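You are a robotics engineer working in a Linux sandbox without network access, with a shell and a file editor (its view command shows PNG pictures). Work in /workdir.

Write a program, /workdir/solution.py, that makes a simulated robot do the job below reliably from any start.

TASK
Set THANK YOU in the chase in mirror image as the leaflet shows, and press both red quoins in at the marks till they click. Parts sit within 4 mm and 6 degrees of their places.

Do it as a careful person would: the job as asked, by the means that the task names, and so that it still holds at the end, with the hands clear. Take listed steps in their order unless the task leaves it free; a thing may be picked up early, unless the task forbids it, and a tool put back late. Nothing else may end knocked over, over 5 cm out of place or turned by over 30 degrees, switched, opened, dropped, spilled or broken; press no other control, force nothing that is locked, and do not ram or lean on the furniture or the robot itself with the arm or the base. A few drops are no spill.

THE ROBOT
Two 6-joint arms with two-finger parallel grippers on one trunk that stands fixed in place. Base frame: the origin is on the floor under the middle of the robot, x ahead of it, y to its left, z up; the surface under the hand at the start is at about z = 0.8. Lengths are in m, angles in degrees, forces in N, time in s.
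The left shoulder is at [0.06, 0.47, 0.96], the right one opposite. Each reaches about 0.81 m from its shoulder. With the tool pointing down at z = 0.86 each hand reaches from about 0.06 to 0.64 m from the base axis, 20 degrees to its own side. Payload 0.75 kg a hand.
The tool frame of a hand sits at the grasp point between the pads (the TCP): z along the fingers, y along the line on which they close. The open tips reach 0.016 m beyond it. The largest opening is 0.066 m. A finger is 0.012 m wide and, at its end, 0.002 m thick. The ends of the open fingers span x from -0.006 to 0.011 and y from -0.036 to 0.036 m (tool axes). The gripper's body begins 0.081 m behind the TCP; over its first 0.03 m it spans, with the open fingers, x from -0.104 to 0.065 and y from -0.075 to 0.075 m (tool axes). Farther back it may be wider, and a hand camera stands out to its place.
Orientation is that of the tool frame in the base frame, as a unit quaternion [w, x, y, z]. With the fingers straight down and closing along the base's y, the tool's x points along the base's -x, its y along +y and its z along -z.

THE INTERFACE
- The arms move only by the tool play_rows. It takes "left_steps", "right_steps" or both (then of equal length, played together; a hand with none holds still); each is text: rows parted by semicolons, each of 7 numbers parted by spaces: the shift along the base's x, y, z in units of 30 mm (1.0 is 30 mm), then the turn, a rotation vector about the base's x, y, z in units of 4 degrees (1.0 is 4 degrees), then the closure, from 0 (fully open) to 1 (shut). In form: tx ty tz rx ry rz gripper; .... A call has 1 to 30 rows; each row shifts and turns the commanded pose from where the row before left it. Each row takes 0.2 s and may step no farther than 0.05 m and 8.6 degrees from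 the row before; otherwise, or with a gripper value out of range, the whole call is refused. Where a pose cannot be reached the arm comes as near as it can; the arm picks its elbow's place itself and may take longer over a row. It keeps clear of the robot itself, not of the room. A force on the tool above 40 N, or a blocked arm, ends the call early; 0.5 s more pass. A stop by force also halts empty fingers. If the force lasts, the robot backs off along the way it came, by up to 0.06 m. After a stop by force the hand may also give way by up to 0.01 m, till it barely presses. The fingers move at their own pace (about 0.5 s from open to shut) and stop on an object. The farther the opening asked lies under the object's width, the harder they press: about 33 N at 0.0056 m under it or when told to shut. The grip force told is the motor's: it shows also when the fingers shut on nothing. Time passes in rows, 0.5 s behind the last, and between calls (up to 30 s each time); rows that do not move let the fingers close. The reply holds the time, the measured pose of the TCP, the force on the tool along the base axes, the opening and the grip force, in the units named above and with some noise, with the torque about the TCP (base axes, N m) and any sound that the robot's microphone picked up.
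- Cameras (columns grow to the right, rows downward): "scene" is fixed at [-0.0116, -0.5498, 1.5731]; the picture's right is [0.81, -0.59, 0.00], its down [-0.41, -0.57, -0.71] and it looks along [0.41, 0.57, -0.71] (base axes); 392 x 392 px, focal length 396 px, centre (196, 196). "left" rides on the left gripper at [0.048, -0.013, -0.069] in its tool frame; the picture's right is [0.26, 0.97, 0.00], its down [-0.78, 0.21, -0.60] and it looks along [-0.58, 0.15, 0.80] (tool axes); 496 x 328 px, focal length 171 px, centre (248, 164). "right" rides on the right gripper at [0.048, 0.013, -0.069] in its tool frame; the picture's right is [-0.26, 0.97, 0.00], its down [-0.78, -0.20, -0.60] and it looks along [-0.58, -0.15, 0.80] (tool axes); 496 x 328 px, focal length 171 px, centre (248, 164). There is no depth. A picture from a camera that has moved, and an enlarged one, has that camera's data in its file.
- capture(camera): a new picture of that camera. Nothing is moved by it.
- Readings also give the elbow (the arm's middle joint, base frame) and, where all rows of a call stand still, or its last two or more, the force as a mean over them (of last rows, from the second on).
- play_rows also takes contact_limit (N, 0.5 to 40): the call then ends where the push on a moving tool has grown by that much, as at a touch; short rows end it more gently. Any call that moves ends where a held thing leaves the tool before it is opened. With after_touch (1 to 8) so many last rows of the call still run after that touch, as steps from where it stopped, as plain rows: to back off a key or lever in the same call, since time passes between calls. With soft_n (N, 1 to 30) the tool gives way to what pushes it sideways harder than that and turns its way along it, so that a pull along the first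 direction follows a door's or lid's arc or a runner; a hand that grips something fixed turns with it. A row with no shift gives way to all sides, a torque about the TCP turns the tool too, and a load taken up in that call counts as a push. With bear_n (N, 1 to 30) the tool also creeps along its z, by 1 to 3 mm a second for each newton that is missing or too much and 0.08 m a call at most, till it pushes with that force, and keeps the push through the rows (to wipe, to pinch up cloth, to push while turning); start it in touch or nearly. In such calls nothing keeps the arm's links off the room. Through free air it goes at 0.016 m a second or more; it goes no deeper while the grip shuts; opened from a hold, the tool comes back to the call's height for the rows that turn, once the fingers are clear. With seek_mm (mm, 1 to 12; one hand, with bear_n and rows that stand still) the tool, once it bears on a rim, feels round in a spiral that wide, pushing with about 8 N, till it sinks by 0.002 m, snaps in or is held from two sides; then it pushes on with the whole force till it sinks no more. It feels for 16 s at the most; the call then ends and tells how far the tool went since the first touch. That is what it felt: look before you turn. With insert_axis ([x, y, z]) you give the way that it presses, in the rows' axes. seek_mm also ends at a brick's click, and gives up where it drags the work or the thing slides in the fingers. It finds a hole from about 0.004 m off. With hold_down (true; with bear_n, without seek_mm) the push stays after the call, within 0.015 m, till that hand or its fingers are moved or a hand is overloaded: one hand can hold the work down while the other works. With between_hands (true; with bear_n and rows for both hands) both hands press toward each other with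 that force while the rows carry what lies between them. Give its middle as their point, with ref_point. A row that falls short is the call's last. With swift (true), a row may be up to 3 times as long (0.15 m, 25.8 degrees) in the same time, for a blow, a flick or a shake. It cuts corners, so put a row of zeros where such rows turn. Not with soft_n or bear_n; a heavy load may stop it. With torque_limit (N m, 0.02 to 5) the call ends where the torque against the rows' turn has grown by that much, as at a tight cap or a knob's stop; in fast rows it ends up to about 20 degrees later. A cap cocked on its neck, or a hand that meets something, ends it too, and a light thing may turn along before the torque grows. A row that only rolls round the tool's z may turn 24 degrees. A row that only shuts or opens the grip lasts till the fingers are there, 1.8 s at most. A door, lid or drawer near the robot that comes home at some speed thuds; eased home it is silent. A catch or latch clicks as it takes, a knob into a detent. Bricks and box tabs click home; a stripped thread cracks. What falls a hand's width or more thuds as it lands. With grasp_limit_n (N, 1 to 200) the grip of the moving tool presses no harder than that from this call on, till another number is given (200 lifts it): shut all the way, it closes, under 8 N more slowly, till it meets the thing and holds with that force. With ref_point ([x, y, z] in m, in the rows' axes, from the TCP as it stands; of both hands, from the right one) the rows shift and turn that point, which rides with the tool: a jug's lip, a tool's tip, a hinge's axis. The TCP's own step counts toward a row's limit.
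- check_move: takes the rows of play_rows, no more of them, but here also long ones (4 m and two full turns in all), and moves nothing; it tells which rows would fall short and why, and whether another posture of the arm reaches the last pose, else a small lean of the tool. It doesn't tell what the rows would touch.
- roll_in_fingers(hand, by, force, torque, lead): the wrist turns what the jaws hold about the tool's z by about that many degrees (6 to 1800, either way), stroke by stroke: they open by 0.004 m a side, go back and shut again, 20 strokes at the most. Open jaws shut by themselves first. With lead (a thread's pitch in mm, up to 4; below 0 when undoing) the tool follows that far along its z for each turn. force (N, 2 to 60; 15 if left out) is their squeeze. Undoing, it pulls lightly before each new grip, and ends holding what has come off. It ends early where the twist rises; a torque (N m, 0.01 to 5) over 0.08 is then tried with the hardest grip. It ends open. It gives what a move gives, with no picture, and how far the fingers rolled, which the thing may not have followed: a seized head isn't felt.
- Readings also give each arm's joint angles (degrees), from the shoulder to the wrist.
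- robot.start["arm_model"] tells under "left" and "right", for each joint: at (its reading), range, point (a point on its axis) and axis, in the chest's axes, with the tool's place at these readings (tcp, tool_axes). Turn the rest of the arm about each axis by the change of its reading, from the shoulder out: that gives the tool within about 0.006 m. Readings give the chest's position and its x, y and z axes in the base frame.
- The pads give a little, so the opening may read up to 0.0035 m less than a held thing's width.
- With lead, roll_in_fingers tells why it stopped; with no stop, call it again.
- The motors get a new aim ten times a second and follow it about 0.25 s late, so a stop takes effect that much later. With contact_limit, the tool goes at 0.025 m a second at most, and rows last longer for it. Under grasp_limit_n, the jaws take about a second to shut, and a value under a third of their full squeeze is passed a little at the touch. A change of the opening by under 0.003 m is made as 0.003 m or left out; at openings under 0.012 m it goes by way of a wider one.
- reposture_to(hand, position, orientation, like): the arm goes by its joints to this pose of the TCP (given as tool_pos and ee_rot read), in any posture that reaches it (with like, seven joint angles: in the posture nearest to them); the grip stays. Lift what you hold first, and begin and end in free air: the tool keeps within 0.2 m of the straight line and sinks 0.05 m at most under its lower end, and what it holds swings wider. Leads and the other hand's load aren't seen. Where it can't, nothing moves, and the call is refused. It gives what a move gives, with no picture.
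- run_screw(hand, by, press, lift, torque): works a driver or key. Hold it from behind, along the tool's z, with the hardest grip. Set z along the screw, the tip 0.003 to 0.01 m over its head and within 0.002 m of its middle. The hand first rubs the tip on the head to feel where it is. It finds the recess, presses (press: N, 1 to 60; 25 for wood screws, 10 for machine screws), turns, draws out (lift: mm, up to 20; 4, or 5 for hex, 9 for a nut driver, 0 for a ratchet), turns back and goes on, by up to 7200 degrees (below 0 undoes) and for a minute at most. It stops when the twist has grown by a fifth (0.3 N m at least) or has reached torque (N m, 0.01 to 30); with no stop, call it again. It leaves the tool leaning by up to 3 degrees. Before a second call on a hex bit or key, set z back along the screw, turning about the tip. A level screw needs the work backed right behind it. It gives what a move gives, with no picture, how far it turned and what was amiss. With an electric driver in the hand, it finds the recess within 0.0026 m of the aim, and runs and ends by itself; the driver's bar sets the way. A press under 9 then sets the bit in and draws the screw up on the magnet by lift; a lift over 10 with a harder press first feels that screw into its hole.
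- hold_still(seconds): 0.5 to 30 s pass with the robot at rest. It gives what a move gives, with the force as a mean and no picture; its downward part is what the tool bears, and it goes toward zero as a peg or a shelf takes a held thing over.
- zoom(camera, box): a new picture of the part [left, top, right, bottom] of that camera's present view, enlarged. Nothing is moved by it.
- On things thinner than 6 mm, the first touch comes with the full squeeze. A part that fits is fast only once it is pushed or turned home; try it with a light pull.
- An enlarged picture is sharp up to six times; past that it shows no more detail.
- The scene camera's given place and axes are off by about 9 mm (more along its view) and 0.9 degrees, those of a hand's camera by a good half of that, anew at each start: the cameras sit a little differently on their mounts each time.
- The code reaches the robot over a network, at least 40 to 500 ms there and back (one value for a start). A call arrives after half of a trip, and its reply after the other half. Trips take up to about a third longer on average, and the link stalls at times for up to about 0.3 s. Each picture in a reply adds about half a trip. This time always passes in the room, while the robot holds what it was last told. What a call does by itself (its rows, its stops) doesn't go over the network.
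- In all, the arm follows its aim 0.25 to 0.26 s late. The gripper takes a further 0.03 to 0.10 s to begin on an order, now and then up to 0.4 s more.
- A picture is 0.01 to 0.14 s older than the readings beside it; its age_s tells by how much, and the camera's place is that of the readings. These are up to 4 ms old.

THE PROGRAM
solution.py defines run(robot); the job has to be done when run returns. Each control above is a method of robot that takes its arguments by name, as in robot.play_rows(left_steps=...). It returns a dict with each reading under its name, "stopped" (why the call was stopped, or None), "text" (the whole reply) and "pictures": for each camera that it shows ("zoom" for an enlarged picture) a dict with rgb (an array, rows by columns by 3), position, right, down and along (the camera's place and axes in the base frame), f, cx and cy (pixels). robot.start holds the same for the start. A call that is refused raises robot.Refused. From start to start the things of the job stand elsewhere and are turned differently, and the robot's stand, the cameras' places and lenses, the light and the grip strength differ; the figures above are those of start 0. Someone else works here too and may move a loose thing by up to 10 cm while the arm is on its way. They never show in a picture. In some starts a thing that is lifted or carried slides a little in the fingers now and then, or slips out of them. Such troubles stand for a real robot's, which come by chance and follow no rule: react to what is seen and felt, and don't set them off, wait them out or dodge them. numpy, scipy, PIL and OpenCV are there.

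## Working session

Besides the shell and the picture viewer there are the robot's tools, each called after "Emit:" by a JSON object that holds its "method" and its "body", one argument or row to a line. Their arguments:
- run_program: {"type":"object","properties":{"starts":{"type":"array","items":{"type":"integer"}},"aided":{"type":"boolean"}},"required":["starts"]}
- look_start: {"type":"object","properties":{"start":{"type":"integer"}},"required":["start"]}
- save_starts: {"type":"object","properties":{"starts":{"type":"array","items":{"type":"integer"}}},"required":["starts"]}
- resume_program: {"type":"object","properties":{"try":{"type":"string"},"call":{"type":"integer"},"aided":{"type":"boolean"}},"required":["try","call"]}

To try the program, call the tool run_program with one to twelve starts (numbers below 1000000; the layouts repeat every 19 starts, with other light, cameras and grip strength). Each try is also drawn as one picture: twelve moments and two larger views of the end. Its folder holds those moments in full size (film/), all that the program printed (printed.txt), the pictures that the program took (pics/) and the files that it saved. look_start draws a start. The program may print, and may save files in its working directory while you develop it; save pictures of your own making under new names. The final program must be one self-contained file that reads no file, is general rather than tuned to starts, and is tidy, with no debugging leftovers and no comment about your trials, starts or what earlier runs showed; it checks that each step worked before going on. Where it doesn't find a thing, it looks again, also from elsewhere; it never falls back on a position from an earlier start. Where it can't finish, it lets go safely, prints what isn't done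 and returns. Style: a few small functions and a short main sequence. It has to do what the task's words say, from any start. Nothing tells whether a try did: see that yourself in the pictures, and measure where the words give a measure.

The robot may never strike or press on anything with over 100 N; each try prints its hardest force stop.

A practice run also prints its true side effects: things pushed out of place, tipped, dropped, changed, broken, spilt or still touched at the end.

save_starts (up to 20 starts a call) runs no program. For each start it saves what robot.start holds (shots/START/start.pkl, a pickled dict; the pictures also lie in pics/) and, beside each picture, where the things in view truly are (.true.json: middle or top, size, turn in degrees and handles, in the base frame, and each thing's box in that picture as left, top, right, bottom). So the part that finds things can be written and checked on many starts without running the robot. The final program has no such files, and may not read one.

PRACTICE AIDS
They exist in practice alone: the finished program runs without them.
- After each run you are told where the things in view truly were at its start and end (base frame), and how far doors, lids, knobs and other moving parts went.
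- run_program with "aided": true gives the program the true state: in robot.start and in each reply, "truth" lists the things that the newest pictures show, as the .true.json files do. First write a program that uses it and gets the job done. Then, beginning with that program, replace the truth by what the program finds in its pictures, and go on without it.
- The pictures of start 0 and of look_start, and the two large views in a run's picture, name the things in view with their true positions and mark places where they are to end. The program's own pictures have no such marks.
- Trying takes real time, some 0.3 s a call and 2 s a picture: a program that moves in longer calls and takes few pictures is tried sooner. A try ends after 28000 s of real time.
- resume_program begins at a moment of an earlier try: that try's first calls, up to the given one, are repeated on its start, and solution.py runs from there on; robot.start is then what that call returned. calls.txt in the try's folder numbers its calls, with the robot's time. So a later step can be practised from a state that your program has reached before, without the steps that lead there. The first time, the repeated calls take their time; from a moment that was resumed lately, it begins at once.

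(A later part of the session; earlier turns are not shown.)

```bash
cd /workdir && cat src/room.py && cat dev/res.py dev/inject2.py dev/inject.py dev/devlog.py nt.sh st.sh
```

```text
from arm import *  #DEVIMPORT


# ---------------------------------------------------------------- keeping clear

class Trouble(Exception):
    """A step did not work out, but may be tried again."""


class Failure(Exception):
    """The job can't be finished."""


TROUBLES = (Trouble, ValueError, IndexError, cv2.error)  # the latter arise where a picture or a plan turns out empty


def grid(lo, hi, step):
    """Points on the surface of a box."""
    points = np.array(list(itertools.product(*[np.linspace(a, b, int((b - a) / step) + 2) for a, b in zip(lo, hi)])))
    return points[((points == lo) | (points == hi)).any(1)]


HAND_BOXES = np.array([[(-100, -23, -122), (-25, 23, -88)], [(22, -23, -82), (62, 23, -60)],
                       [(-16, -74, -84), (22, 74, -62)], [(-30, -28, -215), (28, 28, -84)]]) * MM
FINGER_BOXES = np.array([[(-7, -20, 0), (12, 20, 16)], [(-13, -27, -14), (15, 27, 0)], [(-22, -42, -62), (27, 42, -14)]]) * MM
HAND_POINTS = np.concatenate([grid(lo - 3 * MM, hi + 3 * MM, 0.035) for lo, hi in HAND_BOXES])
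FINGER_POINTS = np.array([(x, y, z) for z in (16, 13, 10, 7, 4, 1, -3, -8, -14, -24, -39, -55)
                          for a, b, thick in [[np.interp(-z, -np.array(FINGER)[:, 0], column) for column in np.array(FINGER).T[1:]]]
                          for x in np.linspace(a, b, 3) for y in (0.1 * (16 - z), thick)]) * MM
SPINE = np.outer((0, 0.1, 0.2), (0, 0, -1))
MARGINS = collections.defaultdict(lambda: 5, table=2.5, mat=2.5, chase=3, clutter=10, leaflet=10, hand=12)  # mm
SHAPES["hand"] = Shape(99)
SHAPES["hand"].boxes = [*HAND_BOXES, *FINGER_BOXES]


def finger_points(opening):
    finger = FINGER_POINTS + np.multiply.outer(opening, [(0, 0.5, 0)])
    return np.concatenate([finger, finger * (1, -1, 1)], -2)


def hand_points(opening):
    return np.concatenate([finger_points(opening), np.broadcast_to(HAND_POINTS, np.shape(opening) + HAND_POINTS.shape)], -2)


def gaps(poses, points, things):
    """How far the points, carried at each pose, stay from each thing and from the table (at most 30 mm)."""
    world = apply(poses, points)
    result, columns = np.full((len(things) + 1, len(poses)), 0.03), world.reshape(-1, 3).T.copy()
    result[-1] = np.minimum(world[..., 2].min(1) - TABLE, 0.03)
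    for row, thing in zip(result, things):
        outline = apply(thing.pose, thing.shape.hull)
        near = np.flatnonzero(columns[2] < outline[:, 2].max() + 0.03)
        for column, ends in zip(columns[:2], outline.T):
            near = near[abs(column[near] - (ends.max() + ends.min()) / 2) < np.ptp(ends) / 2 + 0.03]
        np.minimum.at(row, near // world.shape[1], distances(apply(inv(thing.pose), columns[:, near].T), thing.shape.boxes))
    return result


def clearance(poses, points, things):
    return gaps(poses, points, things).min(0)


def risk(poses, points, things):
    """The price of coming nearer to things than their margins."""
    margins = np.array([[MARGINS[thing.kind]] for thing in things] + [[MARGINS["table"]]]) * MM
    return 3 * ((1 - gaps(poses, points, things) / margins).clip(0) ** 2).sum(0)


def sight(cameras, points, distance):
    """How well each hand camera sees each point, from each of six sides."""
    x, y, z = np.moveaxis(apply(inv(cameras), points), -1, 0)
    inside = ramp(abs(x), 0.9 * z, 0.75 * z) * ramp(y, -0.95 * z, -0.8 * z) * ramp(y, 0.05 * z, -0.08 * z) * (z > 0)
    rays = cameras[:, None, :3, 3] - points
    spans = norm(rays, axis=-1)
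    sides = turn("z", np.arange(6) * np.pi / 3)[:, :3, :3] @ (0.8, 0, 0.6)
    return (inside * np.minimum(distance / spans, 1) ** 3)[..., None] * (rays / spans[..., None] @ sides.T).clip(0) ** 3


def spread(lo, hi, height, step=0.04):
    """A level grid of points between two corners."""
    return np.array(list(itertools.product(*[np.linspace(a, b, int((b - a) / step) + 2) for a, b in zip(lo, hi)], [height])))


def lifted(poses, height):
    return shift(z=height) @ poses


class Room:
    """The two arms and what is known of the things round them."""

    def __init__(self, robot):
        self.arms = [Arm(robot, name) for name in SHOULDERS]
        self.chase = self.leaflet = self.clutter = None
        self.astray, self.unchecked = False, None  # whether the chase has to be sought; the arm that is to look at the part set last
        self.detours, self.drawn = 0, False  # how often the present part has been set down or passed on; whether the chase was drawn near
        self.mats, self.loose, self.placed, self.lost, self.busy = [], [], [], [], set(self.arms)

    def things(self, *but):
        but += tuple(arm.held.part for arm in self.arms if arm.held)
        return [t for t in [self.chase, self.leaflet, self.clutter] + self.mats + self.loose + self.placed if t and t not in but]

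    def other(self, arm):
        return self.arms[arm is self.arms[0]]

    def move_chase(self, pose):
        for part in self.placed:
            part.pose = pose @ inv(self.chase.pose) @ part.pose
        self.chase.pose = pose

    def close_up(self):
        """Notes that all the lines have been pushed home."""
        for part in self.placed[2:]:
            part.pose = self.chase.pose @ part.home

    def lose(self, part):
        self.loose, self.placed = ([thing for thing in things if thing is not part] for things in (self.loose, self.placed))
        self.lost.append(part)

    def moving_points(self, arm):
        points = hand_points(arm.opening if not arm.held else arm.width)
        return points if not arm.held else np.r_[points, apply(inv(arm.held.grip), arm.held.part.shape.edges[::4, 0])]

    def rest_pose(self, arm):
        return shift(0.27, 0.9 * arm.shoulder[1], 1.02) @ turn("y", np.pi)

    def travel(self, arm, goal, alone=True):
        """Goes to the goal by the lowest clear way; if it is to be alone, the other arm makes room first."""
        other = self.other(arm)
        if alone and other in self.busy:
            self.travel(other, self.rest_pose(other), alone=False)
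            self.busy.remove(other)
        self.busy.add(arm)
        ways = [[goal]] + [[arm.raised(arm.pose, z), arm.raised(goal, z), goal] for z in (0.89, 0.93, 1.0)]
        ways.append([arm.raised(arm.pose, 0.96), self.rest_pose(arm), arm.raised(goal, 0.96), goal])
        things, shortfalls = self.things() + [Thing("hand", other.pose)], []
        for way in ways:
            q = np.array([arm.q] + [arm.joints(pose) for pose in way]) + arm.errors[:6]
            path = forward(np.concatenate([np.linspace(a, b, 24) for a, b in zip(q, q[1:])]), arm.shoulder)
            gap = clearance(path, self.moving_points(arm), things)
            shortfalls.append(max(min(gap[0], gap[-1], 0.025) - gap.min() - 2 * MM, 0))
        note("travel", arm.name, np.array(shortfalls) / MM)  #DEV
        if not arm.move(*ways[np.argmin(shortfalls)]):
            raise Trouble(f"the {arm.name} arm was stopped on its way")

    def face(self, arm, points, views=(), distance=0.2, roll=None, beside=None):
        """Brings the camera to where it sees the most of the points that the views don't show well yet;
        with the other hand's pose as beside, it keeps off that hand and looks along the line on which it closes."""
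        count, slopes = 6000, (0, 0.7) if beside is None else (0.5, 1)
        aims = points[RNG.integers(len(points), size=(count, 2))].mean(1)
        cameras = (frame(p=aims) @ turn("z", RNG.uniform(0, 2 * np.pi, count)) @ turn("y", np.pi - RNG.uniform(*slopes, count))
                   @ frame(p=RNG.uniform(1, 1.5, (count, 1)) * (0, 0, -distance))
                   @ turn("z", RNG.uniform(0, 2 * np.pi, count)) @ turn("x", -0.35))
        poses = cameras @ inv(arm.mount)
        easy = arm.strain(poses) < 0.9
        cameras, poses = cameras[easy], poses[easy]
        before = 0.15 + sum((sight(view.camera[None], points, distance) for view in views), np.zeros((1, 1, 1)))
        gain = (np.log1p(sight(cameras, points, distance) / before) / before.mean(2, keepdims=True)).mean((1, 2))
        q = arm.joints(poses)
        gain *= np.exp(-0.05 * norm(q - arm.q, axis=1) - 0.1 * arm.strain(poses) - (0 if roll is None else (q[:, 5] - roll) ** 2))
        if beside is not None:
            rays, (mine, theirs) = cameras[:, :3, 3] - points.mean(0), (apply(hand, SPINE) for hand in (poses, beside))
            gain *= (rays @ beside[:3, 1] / norm(rays, axis=1)) ** 4
            gain *= norm(mine[:, :, None] - theirs, axis=-1).min((1, 2)) > 0.21
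            gain *= (mine - theirs)[:, -1, 1] * np.sign(arm.shoulder[1]) > 0.15
        best = poses[np.argsort(-gain)[:min(300, np.count_nonzero(gain))]]
        best = best[clearance(best, self.moving_points(arm), self.things()) > 0.028] if len(best) else best
        note("face", arm.name, len(best), beside is not None) if beside is not None or not len(best) else 0  #DEV
        if len(best):
            self.travel(arm, best[0], alone=beside is None)
        elif beside is None:
            raise Trouble("there is no pose to look from")
# res.py run start idx n : build a solution that resumes at the snapshot at/before idx and sets n parts
from ld import *
import base64,zlib
L=load(int(sys.argv[1]),int(sys.argv[2]),lazy=True);i=int(sys.argv[3])
while L[i]['tag']!='state': i-=1
open('/workdir/tmp/res_main.py','w').write(open('/workdir/src/main.py').read().split('def run(')[0]+'STATE=%r\n'%base64.b64encode(zlib.compress(L[i]['S'])).decode()+f'''
def run(robot):
    room=restore(Counted(robot),STATE)
    pics=[robot.capture(camera=h)['pictures'][h] for h in SHOULDERS]
    r=robot.hold_still(seconds=.5)
    record('start',start={{k:v for k,v in r.items() if k!='pictures'}},pics=pics)
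    {sys.argv[5] if len(sys.argv)>5 else 'pass'}
    try:
        for _ in range({sys.argv[4]}):
            snapshot(room)
            if len(room.placed)<20: set_next(room)
        overview(room,room.arms[0],apply(room.chase.pose,room.chase.shape.hull),1)
    except Exception as e: note(traceback.format_exc());print('error',e)
    persist(room,retire)
    print(len(room.placed),round(time.time()-_T0))
''')
os.system('cd /workdir;./mk.sh tmp/res_main.py');print('call',pickle.loads(L[i]['S'])['call'])
_examine=examine;_inspect=inspect;_R=np.random.default_rng(int(time.time()*1000)%99991);_FALSE=[0,False,set()]
def examine(room,views,part):
    pose,seen,amiss,reading=_examine(room,views,part)
    if _FALSE[1]:
        half=part.shape.size[0]/2
        return pose@(topplings(part.shape,[20])[_FALSE[1]-1] if _FALSE[1]<3 else shift(half)@turn('y',np.arctan(5*MM/half))@shift(-half)),seen,True,None
    return pose,seen,amiss,reading
def inspect(room,arm):
    n=len(room.placed);stick=room.placed[-1].shape.stick
    if n not in _FALSE[2] and _FALSE[0]<5 and _R.random()<(.8 if n==18 else .35 if stick or n in(9,15) else .08):
        _FALSE[0]+=1;_FALSE[1]=int(_R.integers(1,4));note('TROUBLE the FALSE',_FALSE[1])
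    _FALSE[2].add(n)
    try: _inspect(room,arm)
    finally: _FALSE[1]=False
_travel=Room.travel;_R=np.random.default_rng(int(time.time()*1000)%99991);_DROPS=[0]
def _inj(self,arm,goal,alone=True):
    if arm.held and alone and norm(goal[:2,3]-self.chase.pose[:2,3])<0.14 and goal[2,3]<0.93 and _R.random()<0.17 and _DROPS[0]<3:
        way=(arm.pose-goal)[:3,3]*(1,1,0);way/=norm(way)+1e-9;_DROPS[0]+=1
        _travel(self,arm,frame(p=way*_R.uniform(0,.09)+(0,0,_R.uniform(.005,.04)))@goal)
        arm.grip(min(arm.width+0.02,OPEN));note('TROUBLE the INJECT',arm.held.part.kind,(inv(self.chase.pose)@arm.pose)[:3,3].round(2));raise Trouble('the drop')
    _travel(self,arm,goal,alone)
Room.travel=_inj
import pickle,time,traceback,base64,zlib
np.set_printoptions(precision=4,suppress=True,linewidth=200)
_T0=time.time();_LOG=None;_TXT=None;_N=[0];_CALLS=[0];_PART=[0]
def record(tag,**kw):
    global _LOG
    if _LOG is None or _LOG.tell()>3e7: _LOG=open('log%s.pkl'%(_PART[0] or ''),'wb');_PART[0]+=1
    def pack(v):
        if isinstance(v,dict) and 'rgb' in v and not isinstance(v['rgb'],bytes): return dict(v,rgb=cv2.imencode('.png',np.asarray(v['rgb'],'u1'))[1].tobytes())
        if isinstance(v,(list,tuple)): return [pack(a) for a in v]
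        return v
    pickle.dump(dict(tag=tag,t=time.time()-_T0,call=_CALLS[0],**{k:pack(v) for k,v in kw.items()}),_LOG);_LOG.flush();_N[0]+=1
def note(*a):
    global _TXT
    if _TXT is None: _TXT=open('notes.txt','w')
    f=lambda v:'%.3f'%v if isinstance(v,(float,np.floating)) else '('+' '.join(f(x) for x in v)+')' if isinstance(v,(tuple,list)) else str(v)
    _TXT.write('%5.0f #%d '%(time.time()-_T0,_N[0])+' '.join(f(v) for v in a)+'\n');_TXT.flush()
class Counted:
    def __init__(s,robot): s._r=robot
    def __getattr__(s,n):
        v=getattr(s._r,n)
        if n in('start','Refused'): return v
        def f(**k): _CALLS[0]+=1;return v(**k)
        return f
def snapshot(room):
    T=lambda t:t and {k:v for k,v in vars(t).items() if k!='readings'}
    S=dict(call=_CALLS[0],arms=[{k:v for k,v in vars(a).items() if k not in('robot','reply','held')} for a in room.arms],busy=[a.name for a in room.busy],
           room={k:[T(t) for t in v] if isinstance(v,list) else T(v) for k,v in vars(room).items() if k in 'chase leaflet clutter mats loose placed lost'.split()})
    record('state',S=pickle.dumps(S));note('state at call',_CALLS[0])
def restore(robot,text):
    S=pickle.loads(zlib.decompress(base64.b64decode(text)));room=Room.__new__(Room);room.arms=[];room.astray=False;room.unchecked=None;room.detours=0;room.drawn=False;_CALLS[0]=S['call']
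    def T(d):
        if d: t=Thing(d['kind'],d['pose']);vars(t).update(d);return t
    for d in S['arms']: a=Arm.__new__(Arm);vars(a).update(d,robot=robot,held=None);room.arms.append(a)
    vars(room).update({k:[T(t) for t in v] if isinstance(v,list) else T(v) for k,v in S['room'].items()},busy={a for a in room.arms if a.name in S['busy']})
    return room
def heard(r):
    odd=[l for l in r['text'].split('\n') if l and (not l.startswith(('right','chest','left','time','stops so far')) or 'out of reach' in l) and 'picture' not in l and l!='taken' and 'of its own' not in l]
    if odd: note('HEARD',odd)
#!/bin/bash
# nt.sh run start from to [regex] : notes between two record numbers
awk -v a=$3 -v b=$4 '{n=substr($2,2)+0} n>=a&&n<=b' runs/$(printf %03d $1)_start$2/notes.txt | grep -E "${5:-.}" | grep -v travel | sed -E 's/^ *[0-9]+ //; s/ +/ /g; s/\[ /[/g' | cut -c1-${W:-120} | head -${N:-60}
#!/bin/bash
# st.sh run : troubles of every start of a run
for d in runs/$(printf %03d $1)_start*; do s=${d##*start}; echo "== $s ($((s%19))) $(tail -n 2 $d/printed.txt | cut -c1-150 | tr '\n' ' ')"; N=9999 W=${W:-90} ./nt.sh $1 $s 0 99999 "${2:-TROUBLE|HEARD.*stopped|Traceback|face [a-z]+ 0}|=====" | sed 's/HEARD (stopped in row [0-9]* //; s/the force on the tool passed its limit/LIMIT/; s/ (the readings.*//; s/TROUBLE the//; s/ part / /' | awk '/=====/{h=$3" "$4":";next}{if(h)printf "\n%s",h;h="";printf " %s;",$0}END{print ""}' | cut -c1-${C:-600}; done
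```

```bash
cd /workdir && cat src/grasp.py
```

```text
from survey import *  #DEVIMPORT


# ---------------------------------------------------------------- planning how to hold a part

PAD = shift(3.5 * MM, 0, 14 * MM)  # the spot of the pads that is brought to a part's middle
LIMIT = 12  # the highest price of a plan
PLAY, GIVE = 5 * MM, 1.5 * MM  # how far the fingers open to let go; how far the pads give
BACKS = [shift(z=-depth) for depth in (0, 0.025, 0.05, 0.075)]  # a hand's way to or from a part in the air
Grips = collections.namedtuple("Grips", "poses widths prices")  # tool poses in a part's axes
Plan = collections.namedtuple("Plan", "price grip step", defaults=(np.inf, 0, None))


@functools.cache
def all_grips(kind):
    """Every way in which the fingers can hold a part of this kind."""
    shape, rows = SHAPES[kind], []
    offsets = [(0, 0), (-5 * MM, 0.7), (5 * MM, 0.7)]  # from the middle, with their prices
    if shape.stick:
        offsets = [(x, 300 * x * x) for x in np.linspace(-1, 1, 7) * (shape.size[0] / 2 - 16 * MM)]
    boxes = [shape.boxes[0] + [(0, 0, 0), (0, 0, 2.5 * MM)]] if kind == "border" else shape.boxes  # with its diamonds
    for (lo, hi), R in itertools.product(boxes, (QUARTERS[:, None] @ turn("y", np.arange(12) * 7.5 * DEG)).reshape(-1, 4, 4)):
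        width = abs(R[:3, 1]) @ (hi - lo)
        if width < 55 * MM and (abs(R[0, 2]) < 0.8 if shape.stick else abs(R[2, 1]) < 0.5):
            rows += [(shift(*(lo + hi) / 2 + (x, 0, 0)) @ R @ shift(z=-shallow * 4.5 * MM) @ inv(PAD), width, 0.6 * shallow + price)
                     for x, price in offsets for shallow in (0, 1) if x == 0 or abs(R[0, 1]) < 0.5]
    poses, widths, prices = map(np.array, zip(*rows))
    snug = clearance(shift(z=1) @ poses, hand_points(widths + 6 * MM), [Thing(kind, shift(z=1))]) > 2 * MM
    return Grips(poses[snug], widths[snug], prices[snug])


def affordable(grips):
    return Grips(*(column[grips.prices < LIMIT] for column in grips))


def effort(arm, *stages):
    """The price of tool poses that lean, have the camera low, lie near the limits of the arm or are like its setbacks."""
    price = np.full(stages[0].shape[:-2], np.inf)
    ok = stages[0][..., 2, 2] < -0.5
    strain = np.max([arm.strain(poses[ok]) for poses in stages], 0)
    price[ok] = np.where(strain < 1, strain ** 2, np.inf) + 2 * (1 + stages[0][ok][:, 2, 2]) + 3 * stages[0][ok][:, 2, 0].clip(None, 0) ** 2
    for pose in arm.setbacks:
        price[ok] += 0.7 * np.exp(-(((stages[0][ok] - pose) / (0.5, 0.5, 0.5, 0.07)) ** 2).sum((1, 2)))
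    return price


def vetted(prices, risks, slack=0):
    """Adds the risks to all prices that might come within slack of the lowest; the others become infinite."""
    order, result = np.argsort(prices, None)[:(prices < LIMIT).sum()][:6000], np.full(prices.shape, np.inf)
    for batch in np.array_split(order, len(order) // 200 + 1):
        if len(batch) and prices.flat[batch[0]] < result.min() + slack:
            index = np.unravel_index(batch, prices.shape)
            result[index] = prices[index] + risks(*index)
    return result


def least(prices):
    return np.unravel_index(prices.argmin(), prices.shape)


def picks(room, arm, part, grips=None, slack=3):
    """The grips that can take the part, priced, and for each one what take needs."""
    grips = grips or all_grips(part.kind)
    rolls, extras = np.array([0, 10, -10, 20, -20]) * DEG, np.array([22, 15, 9]) * MM
    poses = part.pose @ grips.poses[:, None] @ PAD @ turn("x", rolls) @ inv(PAD)
    prices = grips.prices[:, None] + effort(arm, poses, lifted(poses, 0.02), poses @ shift(z=-0.03))
    prices += (3 + 100 * grips.widths[:, None]) * abs(rolls)
    openings, things = np.minimum(grips.widths[:, None] + extras, OPEN), room.things(part) + [part]
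    prices = vetted(prices[..., None] + (0, 0.2, 0.6), lambda g, r, o: risk(poses[g, r], hand_points(openings[g, o]), things), slack)
    best = [(g, *least(prices[g])) for g in np.flatnonzero(prices.min((1, 2)) < LIMIT)]
    takes = [(grips.poses[g], grips.widths[g], poses[g, r], openings[g, o]) for g, r, o in best]
    return affordable(grips._replace(prices=prices.min((1, 2)))), takes


def stations(room, arm, part, base):
    """Free places on the mats for the part at the base pose: the 50 with the most room that suit the arm best."""
    count, shape = 8000, part.shape
    mats = np.array([mat.pose for mat in room.mats])[RNG.integers(len(room.mats), size=count)]
    places = twist(RNG.uniform(-1, 1, (count, 6)) * (0.1, 0.16, 0, 0, 0, np.pi))
    places = lifted(mats @ places, MAT - TABLE)[(abs(apply(places @ base, shape.hull)[..., :2]) < (0.093, 0.15)).all((1, 2))]
    inward = arm.shoulder - places[:, :3, 3]
    suited = ((places @ base)[:, :3, 2] * inward).sum(1) > 0.6 * norm(inward, axis=1)  # a lying part shows its top to the arm
    suited |= base[2, 2] > 0.5
    space = gaps(places @ base, shape.edges[::3, 0], [thing for thing in room.things(part) if thing.kind != "mat"])[:-1].min(0)
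    order = np.argsort(abs(norm(inward, axis=1) - 0.45) * RNG.random(len(places)) - 10 * space)
    return places[order[(suited & (space > 0.012))[order]][:50]]


def rest_plans(room, arm, part, grips, side):
    """Ways to set the part down on a mat so that it comes to rest turned by side, with that pose; the cheapest first."""
    shape = part.shape
    base, size = seated(shape, side @ shift(*-shape.middle), 0), abs(side[:3, :3]) @ shape.size
    places, shares = stations(room, arm, part, base), np.array([0, 0.25, 0.45, 0.6, 0.72, -0.25, -0.45, -0.6, -0.72])
    tips = np.minimum(np.arctan2(size[1::-1], size[2]), 60 * DEG) * (size[1::-1] < 0.04)
    leans = seated(shape, np.r_[turn("x", shares * tips[0]), turn("y", shares * tips[1])] @ base, 0)
    keep = np.argsort(grips.prices)[:150]
    poses = (places[:, None] @ leans)[:, :, None] @ grips.poses[keep]
    prices = effort(arm, poses, lifted(poses, 0.03)) + grips.prices[keep] + 2.5 * np.tile(shares, 2)[:, None] ** 2
    prices = vetted(prices, lambda s, k, g: risk(poses[s, k, g], hand_points(grips.widths[keep[g]] + 3 * PLAY), room.things(part)), 1)
    for s in sorted(np.flatnonzero((prices < LIMIT).any((1, 2))), key=lambda s: prices[s].min()):
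        (k, g), rest = least(prices[s]), places[s] @ base
        yield Plan(prices[s, k, g], keep[g], functools.partial(set_down, room, arm, places[s] @ leans[k], rest)), rest


def pass_plan(room, arm, part, grips, takes):
    """The best way to pass the part to the other hand, which is to hold it by one of the takes."""
    taker = room.other(arm)
    apart = inv(grips.poses)[:, None] @ takes.poses
    hand = [Thing("hand", shift(z=1))]
    prices = grips.prices[:, None] + takes.prices + np.where(norm((inv(PAD) @ apart @ PAD)[..., :3, 3], axis=-1) > 0.04, 0, np.inf)
    prices = vetted(prices, lambda g, t: sum(
        risk(shift(z=1) @ apart[g, t] @ back, hand_points(takes.widths[t] + 0.03), hand)
        + risk(shift(z=1) @ inv(apart[g, t]) @ back, hand_points(grips.widths[g] + 0.03), hand) for back in BACKS), 1)
    edge = room.mats[0].middle[0] - 0.08  # what falls nearer than this might miss the table
    lo, hi = (max(edge - 0.12, 0.26), -0.08, 0.94), (edge + 0.08, 0.08, 1.0)
    air = frame(Rotation.random(5000, RNG).as_matrix(), RNG.uniform(lo, hi, (5000, 3)))
    best = Plan()
    for g, t in zip(*np.unravel_index(np.argsort(prices, None)[:min(40, (prices < LIMIT).sum())], prices.shape)):
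        mine, theirs = air @ grips.poses[g], air @ takes.poses[t]
        strain = np.max([arm.strain(mine), arm.strain(mine @ shift(z=-0.06)),
                         taker.strain(theirs), taker.strain(theirs @ shift(z=-0.08))], 0)
        crossing = (mine[:, 1, 2] - theirs[:, 1, 2]) * np.sign(arm.shoulder[1])
        total = prices[g, t] + np.where((strain < 1) & (crossing < -0.5), strain ** 2, np.inf) + np.maximum(mine, theirs)[:, 2, 2] + 0.7
        total += 10 * (edge - air[:, 0, 3]).clip(0)
        total += 2 * sum(np.exp(-(((poses - pose) / (0.5, 0.5, 0.5, 0.1)) ** 2).sum((1, 2)))
                         for hand, poses in [(arm, mine), (taker, theirs)] for pose in hand.setbacks)
        total = vetted(total, lambda i: sum(risk(lifted(poses[i], -0.02), hand_points(OPEN), room.things(part))
                                            for poses in (mine, theirs)))
        if total.min() < best.price:
            best = Plan(total.min(), g, functools.partial(hand_over, room, arm, air[total.argmin()], takes.poses[t], takes.widths[t]))
    return best


# ---------------------------------------------------------------- handling a part

Hold = collections.namedtuple("Hold", "part grip width first slop")  # first: the grip as it was taken; slop: how unsure that is


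def go(arm, *poses, **how):
    if not arm.move(*poses, **how):
        raise Trouble(f"the {arm.name} arm was stopped")


@functools.cache
def backed(shape):
    """A piece of type with as many points on its back as on its face."""
    shape, half = copy.copy(shape), shape.size * (0.5, 0.5, 0) / MM
    shape.face(-half, half, (0, 0, -1), "wood", 3)
    return shape


def misreading(room, views, part, pose):
    """Where the views show the face of a part at the pose to lie otherwise, or to be another block's: whose it is and how it lies."""
    if part.kind not in [*GLYPHS, "border"]:
        return None
    middle = shift(z=BODY * MM / 2)
    turns = middle @ np.array([np.eye(4), turn("y", np.pi), turn("z", np.pi), turn("x", np.pi)]) @ inv(middle)
    others = [other for other in room.loose if other.kind != part.kind and other.kind in likes(part.kind)]
    guesses = [(other, refine(views, other.shape, pose @ move, MM * other.shape.lever)[0]) for other in [part] + others for move in turns]
    merits = [merit(views, backed(other.shape), guess[None], 0.7 * MM)[0] for other, guess in guesses]
    note("glyph", part.kind, merits[0], np.round(np.array(merits[1:4]) - merits[0]), max(merits[4:] + [-99]) - merits[0], "MISREAD" * int(max(merits) > merits[0] + 10 * len(views)))  #DEV
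    return guesses[np.argmax(merits)] if max(merits) > merits[0] + 10 * len(views) else None


def correct(part, other, pose):
    part.kind, other.kind, part.pose = other.kind, part.kind, pose


def spot(room, arm, part, mishaps=()):
    """Takes a close look at a loose part; tells whether it was about where it was thought to be."""
    up = abs(part.pose[2, :3]) > 0.7
    level = abs(part.pose[2, :3]).max() > 0.9999
    sigma = np.r_[np.where(up, 1.5, 2.5) * MM, np.minimum(np.where(level & ~up, 0.7, 3) * DEG, 3 * MM * part.shape.lever[3:])]
    view = arm.look(WIDE)
    pose, seen, jumped = track([view], part, room.things(part, room.clutter), sigma, mishaps)
    confused = jumped and any(overlap(Thing(part.kind, pose), other) for other in room.loose if other is not part)
    if confused or seen < (0.42 if jumped else 0.28):
        room.lose(part)
        raise Trouble(f"the {part.kind} part is not where it was")
    part.pose = pose
    reading = misreading(room, [view], part, pose)
    if reading:
        correct(part, *reading)
    return not (reading or jumped)


def holding(arm):
    return -2.5 * MM < arm.width + GIVE - arm.held.width < 3 * MM


def feel(arm, views, others=()):
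    """Measures how the part sits in the fingers; a second view is one from the side, which tells more."""
    part, _, _, first, slop = arm.held
    if not holding(arm):
        raise Trouble(f"the {part.kind} part is not in the fingers")
    part.pose, across = arm.pose @ inv(first), abs(first[:3, 1]) > 0.7
    free = 3 if len(views) > 1 else slop
    sigma = np.r_[np.where(across, 0.3 * slop, free) * MM, np.where(across, 1.25 * free, 0.5 * slop) * DEG]
    swings = first @ PAD @ turn("y", np.array([-30, -15, 15, 30]) * DEG) @ inv(first @ PAD)
    part.pose, _, jumped = track(views, part, others, sigma, swings)
    grip = inv(part.pose) @ arm.pose
    arm.held = arm.held._replace(grip=grip, first=grip if jumped or len(views) > 1 else first, slop=2 if jumped else slop)


def clasp(arm, part, grip, width, slop):
    """Shuts the fingers on the part, which then lies flat between them; tells whether it does."""
    opening = arm.opening
    arm.grip(0)
    off = untwist(inv(grip @ PAD) @ inv(part.pose) @ arm.pose @ PAD)
    note("clasp", part.kind, (arm.width + GIVE) / MM, (off / np.repeat([MM, DEG], 3)).round(1))  #DEV
    grip = grip @ PAD @ twist(off * (1, 0, 1, 0.3, 1, 0)) @ inv(PAD)
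    arm.held = Hold(part, grip, width, grip, slop)
    if not holding(arm):
        let_go(arm, opening - arm.width)
    return bool(arm.held)


def take(room, arm, part, grip, width, pose, opening):
    """Picks a part up, unless a close look shows it to lie otherwise than planned."""
    offset, arm.opening = inv(part.pose) @ pose, opening
    room.travel(arm, pose @ shift(z=-0.045))
    if spot(room, arm, part):
        go(arm, part.pose @ offset @ shift(z=-0.012), part.pose @ offset, pace=0.012)
        if not clasp(arm, part, grip, width, 1):
            room.lose(part)
            raise Trouble(f"the fingers missed the {part.kind} part")
        go(arm, lifted(arm.pose, 0.015), arm.raised(arm.pose, arm.pose[2, 3] + 0.05), pace=0.02, touch=True)
        feel(arm, [arm.look(WIDE)])


def let_go(arm, play, away=None):
    """Opens the fingers by play and draws them away, by default along themselves."""
    away = -0.045 * arm.pose[:3, 2] if away is None else away
    arm.grip(arm.width + GIVE + play)
    arm.held = None
    arm.move(frame(p=0.45 * away) @ arm.pose, frame(p=away) @ arm.pose, pace=0.012)


def topplings(shape, angles):
    """The moves in which an upright part tips over one of its long lower edges."""
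    return [shift(y=way * shape.size[1] / 2) @ turn("x", -way * angle * DEG) @ shift(y=-way * shape.size[1] / 2)
            for way in (-1, 1) for angle in angles]


def set_down(room, arm, pose, rest):
    """Lets the held part go at the pose, from which it settles into rest."""
    part = arm.held.part
    room.detours += 1
    room.travel(arm, lifted(pose @ arm.held.grip, 0.03))
    feel(arm, [arm.look(WIDE)])
    go(arm, lifted(pose @ arm.held.grip, 0.006), lifted(pose @ arm.held.grip, -2 * MM), pace=0.01, touch=True)
    let_go(arm, 3 * PLAY)
    part.pose = rest
    spot(room, arm, part, topplings(part.shape, [90]))
    bed(room, part)


def present_grip(arm):
    return Grips(arm.held.grip[None], np.array([arm.held.width]), np.zeros(1))


def put_aside(room, arm):
    """Sets the held part down on a mat, upright if that can be done."""
    for side in QUARTERS[np.argsort(-QUARTERS[:, 2, 2], kind="stable")]:
        for plan, _ in rest_plans(room, arm, arm.held.part, present_grip(arm), side):
            return plan.step()


def hand_over(room, arm, pose, grip, width):
    """Holds the part at the pose and lets the other hand take it by that grip."""
    taker, part = room.other(arm), arm.held.part
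    room.detours += 1
    room.travel(arm, pose @ arm.held.grip)
    feel(arm, [arm.look(WIDE)])
    taker.opening = width + 0.03
    room.travel(taker, part.pose @ grip @ shift(z=-0.07), alone=False)
    go(taker, part.pose @ grip @ shift(z=-0.03))
    part.pose = track([taker.look(WIDE)], part, [Thing("hand", arm.pose)], np.r_[[3 * MM] * 3, [1.2 * DEG] * 3])[0]
    go(taker, part.pose @ grip @ shift(z=-0.01), part.pose @ grip, pace=0.012)
    if not clasp(taker, part, grip, width, 1.5):
        raise Trouble(f"the other hand missed the {part.kind} part")
    let_go(arm, 0.03, -0.06 * arm.pose[:3, 2])


def prods(tips):
    """Random poses of a shut hand that points at each of the tips and reaches down to its height."""
    bearings, leans, rolls = RNG.random((3, len(tips))) * [[2 * np.pi], [40 * DEG], [2 * np.pi]]
    poses = frame(p=tips) @ turn("z", bearings) @ turn("y", np.pi + leans) @ turn("z", rolls) @ frame(p=-TIP)
    poses[:, 2, 3] += tips[:, 2] - apply(poses, finger_points(0))[..., 2].min(1)
    return poses


def pick_price(room, part, pose):
    """The price of the best grip on the part, were it at that pose."""
    pose, part.pose = part.pose, pose
    price = min(picks(room, arm, part, slack=0)[0].prices.min(initial=LIMIT) for arm in room.arms)
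    part.pose = pose
    return price


def push_plan(room, part, way, length, rise=0):
    """The best way to push a part so far with the shut fingers, whose tips pass about that high above its middle."""
    others, points, scatter = room.things(part), hand_points(0), RNG.uniform(-3 * MM, 3 * MM, (3000, 3))
    rear = ((apply(part.pose, part.shape.hull) - part.middle) @ way).min()
    starts = prods(part.middle + (rear - 0.013) * way + (0, 0, rise) + scatter)
    ends = frame(p=(length + 0.009) * way) @ starts
    prices = np.array([effort(arm, starts, ends, lifted(starts, 0.04)) for arm in room.arms])
    prices += 2 * abs(starts[:, :3, 2] @ way) + 100 * scatter[:, 2]
    prices = vetted(prices, lambda a, i: risk(starts[i], points, others + [part]) + risk(ends[i], points, others))
    a, i = least(prices)
    return Plan(prices[a, i], 0, functools.partial(nudge, room, room.arms[a], part, starts[i], ends[i]))


def nudge_plans(room, part):
    """Ways to push a part clear of what hems it in, never outward past the mats' edges."""
    axes = [axis * (1, 1, 0) / norm(axis[:2]) for axis in part.pose[:3, :3].T if abs(axis[2]) < 0.7]
    for axis, length in itertools.product(axes, (-0.05, -0.025, 0.025, 0.05)):
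        path = frame(p=np.outer(np.linspace(0, length, 16), axis)) @ part.pose
        gap = gaps(lifted(path, 2 * MM), np.r_[part.shape.edges[:, 0], part.shape.skin[:, 0]], room.things(part))
        before, after = abs(middles(part.shape, path[[0, -1]]) - np.mean([mat.middle for mat in room.mats], 0))
        if (gap > gap[:, :1].clip(None, 0) - 2 * MM).all() and (after < np.maximum(before + 5 * MM, (0.085, 0.42, 1))).all():
            plan = push_plan(room, part, np.sign(length) * axis, abs(length))
            yield plan._replace(price=plan.price + pick_price(room, part, path[-1]))


def nudge(room, arm, part, start, end):
    """Pushes a part with the shut fingers, unless a close look shows it to lie otherwise; then it counts as lost."""
    before, arm.opening = part.middle, 0
    room.detours += 1
    room.travel(arm, lifted(start, 0.04))
    if spot(room, arm, part):
        back = 0.8 * end + 0.2 * start
        path = np.array([lifted(start, 0.01), start, end, back, lifted(back, 0.04)])
        room.astray = True
        room.lose(part)
        go(arm, *frame(p=part.middle - before) @ path, pace=0.007, touch=True)
        note("nudged", part.kind, (end - start)[:3, 3])  #DEV
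```

```bash
cd /workdir && cat src/find.py && cat dev/t_44.py && cat dev/ld.py
```

```text
from vision import *  #DEVIMPORT


# ---------------------------------------------------------------- finding loose parts

class Thing:
    """Something on the table; its readings hold a (merit, pose) for each kind that it might be."""

    def __init__(self, kind, pose, readings=None):
        self.kind, self.pose, self.readings = kind, pose, readings

    @property
    def shape(self):
        return SHAPES[self.kind]

    @property
    def middle(self):
        return middles(self.shape, self.pose)


QUARTERS = frame(Rotation.create_group("O").as_matrix())
LOW, HIGH = 0.804, 0.825  # about where parts rest: on the table or a mat, and on top of the form


def lowest(shape, poses):
    return apply(poses, shape.hull)[..., 2].min(-1)


def middles(shape, poses):
    return apply(poses, shape.middle[None])[..., 0, :]


def seated(shape, poses, height):
    poses = poses.copy()
    poses[..., 2, 3] += height - lowest(shape, poses)
    return poses


def distinct(shape, poses, merits, count, apart):
    """The best poses that stand apart from each other."""
    order, places, kept = np.argsort(-merits)[:2000], middles(shape, poses), []
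    while len(order) and len(kept) < count:
        kept.append(order[0])
        order = order[norm(((places[order] - places[order[0]]) @ poses[order[0], :3, :3]) / apart, axis=1) > 1]
    return poses[kept]


def oddness(shape, poses, level):
    """The price of poses in which a part leans, floats, is sunk below the level or stands on its face."""
    afloat = np.maximum(abs(lowest(shape, poses) - level) / MM - 6, 0)
    leaning = np.minimum((1 - abs(poses[:, 2, :3]).max(1)) / 0.004, 1)
    return 3 * afloat ** 2 + 8 * leaning + 30 * (poses[:, 2, 2] < -0.4)


def levelled(shape, poses):
    """The poses turned about the part's middle to lie flat on their lowest face."""
    R = poses[:, :3, :3]
    axis = R[np.arange(len(R)), :, abs(R[:, 2]).argmax(1)]
    spin = np.cross(axis * np.sign(axis[:, 2:]), (0, 0, 1))
    spin *= (np.arccos(abs(axis[:, 2]).clip(0, 1)) / (norm(spin, axis=1) + 1e-9))[:, None]
    return frame(Rotation.from_rotvec(spin).as_matrix() @ R, middles(shape, poses)) @ shift(*-shape.middle)


def hunt(views, shape, poses, count, level):
    """Whittles many guesses down to the best few, improving them on the way."""
    for blur, every, tries, keep in [(2.8, 5, 1, 60), (2.8, 5, 12, 20), (2, 4, 20, 8), (2, 3, 30, 4), (1.4, 2, 40, 2), (1, 2, 40, 1)]:
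        poses, merits = climb(views, shape, poses, [blur], tries, every, cost=lambda poses: oddness(shape, poses, level))
        poses, merits = poses[np.argsort(-merits)], -np.sort(-merits)
        cells, seen = np.round(middles(shape, poses[:20000])[:, :2] / 0.02), collections.Counter()
        ranks = np.array([seen.update([cell]) or seen[cell] for cell in map(tuple, cells)])
        poses = poses[np.flatnonzero(ranks <= keep * (1 if count > 2 else 99))[:keep * count]]
    return np.array([refine(views, shape, pose, 3 * MM * shape.lever)[0] for pose in poses])


def resting(shape, spots, count, level):
    """Random poses of a part that stands, lies or leans over one of the spots."""
    rests = QUARTERS[(abs(QUARTERS[:, 2, :3]) @ shape.size < 0.04) & (QUARTERS[:, 2, 2] > -0.5)]
    odds = 1 + 3 * rests[:, 2, 2].round()
    poses = turn("z", RNG.uniform(0, 2 * np.pi, count)) @ RNG.choice(rests, count, p=odds / odds.sum()) @ shift(*-shape.middle)
    poses = jiggled(shape, poses, RNG.uniform(0, 3 * MM, (count, 1, 1)) * shape.lever * (RNG.random((count, 1, 1)) < 0.6), 2)[:, 1]
    poses[:, :2, 3] += RNG.choice(spots, count) + RNG.uniform(-2 * MM, 2 * MM, (count, 2))
    return seated(shape, poses, level + RNG.uniform(-4 * MM, 5 * MM, count))


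def colour_share(views, colour, points):
    """In what share of the views each point shows that colour."""
    shown, seen = sum(view.sample(view.evidence(3)[1:-1, 1:-1, [3 + COLOURS.index(colour), 2]] / FULL,
                                  view.pixels(apply(inv(view.camera), points))[None])[0] for view in views).T
    return (shown + seen) / (2 * seen + 0.6)


def support(views, shape, pose, blur=MM):
    """Which share of the shape's edges in view the pictures show, how well the colours fit, and the edges in view."""
    edge, edges, colour, skin = sum(view.score(shape, pose[None], blur) for view in views)[:, 0]
    return edge / (edges + 5), colour / (skin + 5), edges


def seeing(views, shape, pose):
    return [view for view in views if view.score(shape, pose[None], 2 * MM, 3)[1, 0] > 5] or views


def likes(kind):
    """The kinds that a part of this kind might be taken for."""
    return list(GLYPHS) if kind in GLYPHS else [kind]


def lengthwise(views, shape, pose, toll=0):
    """A stick's pose slid along it to where it fits best, which its long edges leave open."""
    steps = np.arange(-60, 61) * shape.stick
    poses = pose @ frame(p=np.outer(steps, (MM, 0, 0)))
    return poses[np.argmax(merit(views, shape, poses, MM) - toll * (abs(steps) > 2))]


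def reread(views, kinds, shape, pose):
    """A found thing read as each of the kinds, with any of its faces up."""
    views, readings = seeing(views, shape, pose), {}
    sites = np.r_[pose[None], levelled(shape, pose[None])]
    if shape.stick:
        sites = (sites[:, None] @ frame(p=np.outer(range(-12, 13, 6), (MM, 0, 0)))).reshape(-1, 4, 4)
    for kind in kinds:
        new = SHAPES[kind]
        cost = functools.partial(oddness, new, level=LOW if lowest(shape, pose) < (LOW + HIGH) / 2 else HIGH)
        poses = (sites[:, None] @ shift(*shape.middle) @ QUARTERS @ shift(*-new.middle)).reshape(-1, 4, 4)
        poses = poses[np.argsort(cost(poses) - merit(views, new, poses, 2.8 * MM, 2))[:max(12, 60 // len(kinds))]]
        poses, merits = climb(views, new, poses, (2, 2, 1.4), 20, 2, cost=cost)
        poses = climb(views, new, poses[np.argsort(-merits)[:max(2, 8 // len(kinds))]], (1.4, 1, 1), 50, 1, cost=cost)[0]
        poses = np.array([refine(views, new, lengthwise(views, new, pose), 3 * MM * new.lever)[0] for pose in poses])
        merits = merit(views, new, poses, MM) - cost(poses)
        readings[kind] = merits.max(), poses[merits.argmax()]
    kind = max(readings, key=lambda kind: readings[kind][0])
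    return Thing(kind, readings[kind][1], readings)


def unhidden(view, thing, others):
    """The view, blind to the points of the thing that are hidden in it."""
    view, shape = copy.copy(view), thing.shape
    points = apply(thing.pose, np.r_[shape.edges[:, 0], shape.skin[:, 0]])
    covered = [hidden((inv(t.pose) @ view.camera)[:3, 3], apply(inv(t.pose), points), t.shape.boxes) for t in [thing, *others]]
    edges, skin = np.split(~np.any(covered, 0), [len(shape.edges)])
    if edges.any() and skin.any():
        view.edges, view.skin = edges, skin
    return view


def fit_near(views, thing, others, sigma):
    """The pose within about sigma of the thing's that fits best, with its merit and its support (none in a wrong colour)."""
    def cost(poses):
        return ((untwist(inv(thing.pose) @ poses) / sigma) ** 2).sum(1)

    views, shape = [unhidden(view, thing, others) for view in views], thing.shape
    poses = jiggled(shape, thing.pose[None], sigma, 600)[0]
    poses = poses[np.argsort(cost(poses) - merit(views, shape, poses, 2 * MM, 2))[:5]]
    poses = np.r_[thing.pose[None], climb(views, shape, poses, (2, 1.4, 1), 30, 2, np.minimum(sigma / shape.lever / (3 * MM), 1), cost)[0]]
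    poses = np.array([refine(views, shape, pose, sigma, centre=thing.pose)[0] for pose in poses])
    merits = merit(views, shape, poses, 0.7 * MM) - cost(poses)
    edges, colours, _ = support(views, shape, poses[merits.argmax()])
    return poses[merits.argmax()], merits.max(), edges * (colours > -0.5)


def track(views, thing, others, sigma, mishaps=(), toll=15):
    """Follows a thing from its known pose. Gives the new pose, its support, and whether it has
    jumped: by far more than sigma, or by one of the mishaps (moves in its own axes)."""
    guesses = [(np.eye(4), sigma), (np.eye(4), 5 * sigma)] + [(mishap, 2 * sigma) for mishap in mishaps]
    fits = [fit_near(views, Thing(thing.kind, thing.pose @ move), others, spread) for move, spread in guesses]
    best = np.argmax([merit - toll * (i > 0) for i, (_, merit, _) in enumerate(fits)])
    found = Thing(thing.kind, fits[best][0])
    slid = lengthwise([unhidden(view, found, others) for view in views], thing.shape, found.pose, toll / 2)
    if norm(slid - found.pose) > 2.5 * MM:
        fits, best = fits + [fit_near(views, Thing(thing.kind, slid), others, sigma)], len(fits)
    note("track", thing.kind, (untwist(inv(thing.pose) @ fits[best][0]) / np.repeat([MM, DEG], 3)).round(1), fits[best][2], "gain", np.round([fit[1] - fits[0][1] for fit in fits[1:]]), f"JUMP{best}" * int(best > 0))  #DEV
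    record("track", kind=thing.kind, before=thing.pose, pose=fits[best][0], fits=fits, sigma=sigma, cameras=[view.camera for view in views], others=[(t.kind, t.pose) for t in others], support=[fits[best][2]])  #DEV
    return fits[best][0], fits[best][2], best > 0


def distances(points, boxes):
    """From each point to the nearest box; below zero inside."""
    nearest = np.inf
    for lo, hi in boxes:
        out = np.maximum(lo - points, points - hi)
        nearest = np.minimum(nearest, norm(out.clip(0), axis=-1) + out.max(-1).clip(None, 0))
    return nearest


def overlap(thing, other):
    core = (thing.shape.skin[:, 0] + thing.shape.middle) / 2
    return (distances(apply(inv(other.pose) @ thing.pose, np.r_[core, thing.shape.skin[:, 0]]), other.shape.boxes) < -MM).mean() > 0.04


def assign(things, wanted):
    """Gives out the wanted kinds among the things so that their readings fit best."""
    merits = np.array([[max(thing.readings.get(kind, [0])[0], 0) for kind in wanted] for thing in things]).reshape(-1, len(wanted))
    chosen = [(things[i], wanted[j]) for i, j in zip(*linear_sum_assignment(-merits)) if merits[i, j] > 0]
    for thing, kind in chosen:
        thing.kind, thing.pose = kind, thing.readings[kind][1]
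    return [thing for thing, _ in chosen]


def find_parts(views, wanted, lo, hi, known, level):
    """Parts like the wanted kinds that the views show between lo and hi, beside the known things."""
    grid = np.mgrid[lo[0]:hi[0]:4 * MM, lo[1]:hi[1]:4 * MM, :1].reshape(3, -1).T + (0, 0, level + 14 * MM)
    for thing in known:
        grid = grid[distances(apply(inv(thing.pose), grid), thing.shape.boxes) > 3 * MM]
    things, families = [], collections.defaultdict(list)
    for kind in wanted:
        families["block" if kind in GLYPHS else "stick" if kind == "border" else kind].append(kind)
    for family, kinds in families.items():
        shape, count = SHAPES[family], int(1.4 * len(kinds) + 3)
        shares = colour_share(views, "red" if family == "quoin" else COLOURS[shape.colour[0]], grid)
        spots = grid[np.argsort(-shares)[:400 + 110 * len(kinds)], :2]
        poses = hunt(views, shape, resting(shape, spots, 60000, level), 3 * count, level)
        merits = merit(views, shape, poses, MM) - oddness(shape, poses, level)
        things += [reread(views, likes(kinds[0]), shape, pose) for pose in distinct(shape, poses, merits, count, shape.size * 0.4)]
    found = []
    for thing in sorted(things, key=lambda thing: -thing.readings[thing.kind][0]):
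        edges, colours, _ = support(views, thing.shape, thing.pose)
        if edges > 0.28 and colours > -0.1 and not any(overlap(thing, other) for other in known + found):
            found.append(thing)
    return found
from ld import *
VERB[0]=False
L=load(44,327,lazy=True);room=blank(L)
def a(i):
    t=L[i-1] if L[i-1]['tag']=='track' else L[i];j=i
    while L[j]['tag']!='look': j-=1
    t=L[j+1];v=lookview(room,L[j]);out=[]
    for k in (1,2,3):
        s=np.r_[3*MM,3*MM,2*MM,.6*DEG,.6*DEG,1.2*DEG];s[2:5]*=k
        pose,seen,jump=track([v],Thing('chase',t['before']),[Thing(*o) for o in t['others']],s);out.append((str((untwist(inv(t['before'])@pose)/np.repeat([MM,DEG],3)).round(1)).replace('0 ',' '),round(float(seen),2),int(jump)))
    return i,out[1:]
for r in pmap(a,[823,833,843,863,893,941,712,737]): print(*r)
L=load(44,335,lazy=True);room=state(L,455);room.move_chase(chase_at(L,450));VERB[0]=True
views=[lookview(room,L[i]) for i in range(454,465) if L[i]['tag']=='look'];print(len(views))
room.loose=[p for p in room.loose if p.kind!='H']
for other in room.placed[2:]:
    sigma = np.array([1, 3, 0.2, 0.1, 0.1, 1.5]) * MM * other.shape.lever
    other.pose=track(views, other, room.things(other, room.clutter), sigma)[0]
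c=room.chase.pose[:2,3];f=find_parts(views,['H'],c-.12,c+.12,[t for t in room.things() if t.kind not in('mat','clutter')],LOW)
print([(t.kind,t.middle*1e3,t.readings['H'][0]) for t in f])
import sys,os;os.environ['OMP_NUM_THREADS']='1';sys.path[:0]=['/workdir/dev','/workdir']
import subprocess,pickle,glob,time
from sh import sheet,label
_M="geo shapes vision find arm room calib survey grasp form".split()
_src=''.join(open(f'/workdir/src/{m}.py').read() for m in _M if os.path.exists(f'/workdir/src/{m}.py'))
_src='\n'.join(l for l in _src.split('\n') if '#DEVIMPORT' not in l)
VERB=[False]
def note(*a):
    if VERB[0]: print(*[('%.2f'%v if isinstance(v,(float,np.floating)) else np.array(v) if isinstance(v,tuple) else v) for v in a])
def record(*a,**k): pass
def heard(r): pass
open('/workdir/tmp/_all%d.py'%os.getpid(),'w').write(_src)
exec(compile(_src,'/workdir/tmp/_all%d.py'%os.getpid(),'exec'))
import atexit;atexit.register(lambda:os.remove('/workdir/tmp/_all%d.py'%os.getpid()))
np.set_printoptions(precision=2,suppress=True,linewidth=200,sign=' ',floatmode='fixed')
def unpack(v):
    if isinstance(v,dict) and isinstance(v.get('rgb'),bytes): return dict(v,rgb=cv2.imdecode(np.frombuffer(v['rgb'],'u1'),1))
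    if isinstance(v,list): return [unpack(a) for a in v]
    return v
def load(run,st=None,lazy=False):
    p=run if st is None else '/workdir/runs/%03d_start%d'%(run,st);L=[]
    for n in sorted(glob.glob(p+'/log*.pkl'),key=lambda n:(len(n),n)):
        f=open(n,'rb')
        while 1:
            try: l=pickle.load(f)
            except Exception: break
            L.append(l if lazy else {k:unpack(v) for k,v in l.items()})
    return L
def blank(L):
    """a room with the arms' mounts of a log"""
    room=Room(Fake(load(18,117,True)[0])) if L[0]['tag']!='start' else Room(Fake(L[0]))
    for l in L:
        if l['tag']=='look': [a for a in room.arms if a.name==l['arm']][0].given_mount=l['mount']
    return room
class Fake:
    def __init__(s,l): s.start=dict(l['start'],pictures=dict(zip(SHOULDERS,unpack(l['pics']))))
def draw(v,items,k=2):
    im=cv2.resize(v.rgb,None,fx=k,fy=k,interpolation=cv2.INTER_CUBIC if k>=1 else cv2.INTER_AREA)
    for it in items:
        s,M=it[:2];col=it[2] if len(it)>2 else (0,255,255)
        P,D,A,B=s.edges.swapaxes(0,1);ok=np.maximum(v.facing(M[None],P,A),v.facing(M[None],P,B))[0]>0
        if s.boxes: ok&=~hidden((inv(M)@v.camera)[:3,3],P,s.boxes)
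        if not ok.any(): continue
        u,w,_=v.project(M[None],P[ok])
        for p in np.c_[u[0],w[0]]:
            if abs(p).max()<1e4: cv2.circle(im,tuple(int(a) for a in ((p+.5)*k-.5)*16),12,col,-1,cv2.LINE_AA,4)
    return im
def kind_of(n):
    w=n.split()
    return {'letter':w[1].upper(),'heart':'heart','long':'side','diamond':'border','pale':'spacer','printing':'chase'}[w[0]]
def lookview(room,l):
    a=[a for a in room.arms if a.name==l['arm']][0];a.errors=l['errors'];a.width=l['width'];a.balance=l['balance']
    return a.view(unpack(l['picture']))
DS={l:((14,38+l) if l<12 else (15,38+l)) for l in range(19)};DS[10]=(15,67)
WANT={'left':list('THANKYOU')+['heart']*2+['quoin']*2,'right':['side']*2+['border']*2+['spacer']*3+['blue']}
def dataset(lay,h):
    L=load(*DS[lay],lazy=True);room=Room(Fake(L[0]));set_chase(room,[l for l in L if l['tag']=='cal'][0]['chase'])
    vs=[lookview(room,l) for l in L if l['tag']=='look' and l['arm']==h];tr={}
    for T in [L[0]['start']['truth']]+[l['truth'] for l in L if l['tag']=='truth']:
        for t in T:
            n=t['name'];k='blue' if 'blue' in n else 'quoin' if 'quoin' in n else kind_of(n)
            tr[k,round(t['centre'][0],2),round(t['centre'][1],2)]=dict(t,kind=k)
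    tr=list(tr.values());tr=[t for i,t in enumerate(tr) if not any(u['kind']==t['kind'] and norm(np.subtract(u['centre'],t['centre']))<.005 for u in tr[:i])]
    return room,[a for a in room.arms if a.name==h][0],vs,[t for t in tr if t['kind'] in WANT[h]]
def pmap(f,items):
    import multiprocessing as mp
    with mp.get_context('fork').Pool(2) as p: return p.map(f,items,1)
def state(L,i):
    """the room of the last snapshot at or before record i"""
    import base64,zlib
    while L[i]['tag']!='state': i-=1
    S=pickle.loads(L[i]['S']);room=blank(L)
    def T(d):
        if d: t=Thing(d['kind'],d['pose']);vars(t).update(d);return t
    for a,d in zip(room.arms,S['arms']): vars(a).update(d)
    vars(room).update({k:[T(t) for t in v] if isinstance(v,list) else T(v) for k,v in S['room'].items()})
    return room
def chase_at(L,i):
    while not(L[i]['tag']=='track' and L[i]['kind']=='chase'): i-=1
    return L[i]['pose']
def pics(run,st):
    import json
    P=sorted(glob.glob('/workdir/runs/%03d_start%d/pics/*.png'%(run,st)),key=lambda p:int(os.path.basename(p).split('_')[0]))
    return [dict(json.load(open(p[:-3]+'json')),rgb=cv2.imread(p)[...,::-1].copy(),name=os.path.basename(p)) for p in P]
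def recal(run,st,x,y,yaw):
    """a room calibrated from the pictures of a run without log"""
    class R: start=pickle.load(open('/workdir/shots/%d/start.pkl'%st,'rb'))
    room=Room(R);P=pics(run,st);set_chase(room,shift(x,y,TABLE)@turn('z',yaw*DEG))
    z=[i for i,p in enumerate(P) if 'zoom' in p['name']][0]
    shots=[(room.arms['right' in p['name']],p) for p in P[z-12:z]]
    print('cal',solve_calibration(room,shots))
    for arm in room.arms: balance_colours(arm,[arm.view(p) for a,p in shots if a is arm],room.chase)
    return room,P
```

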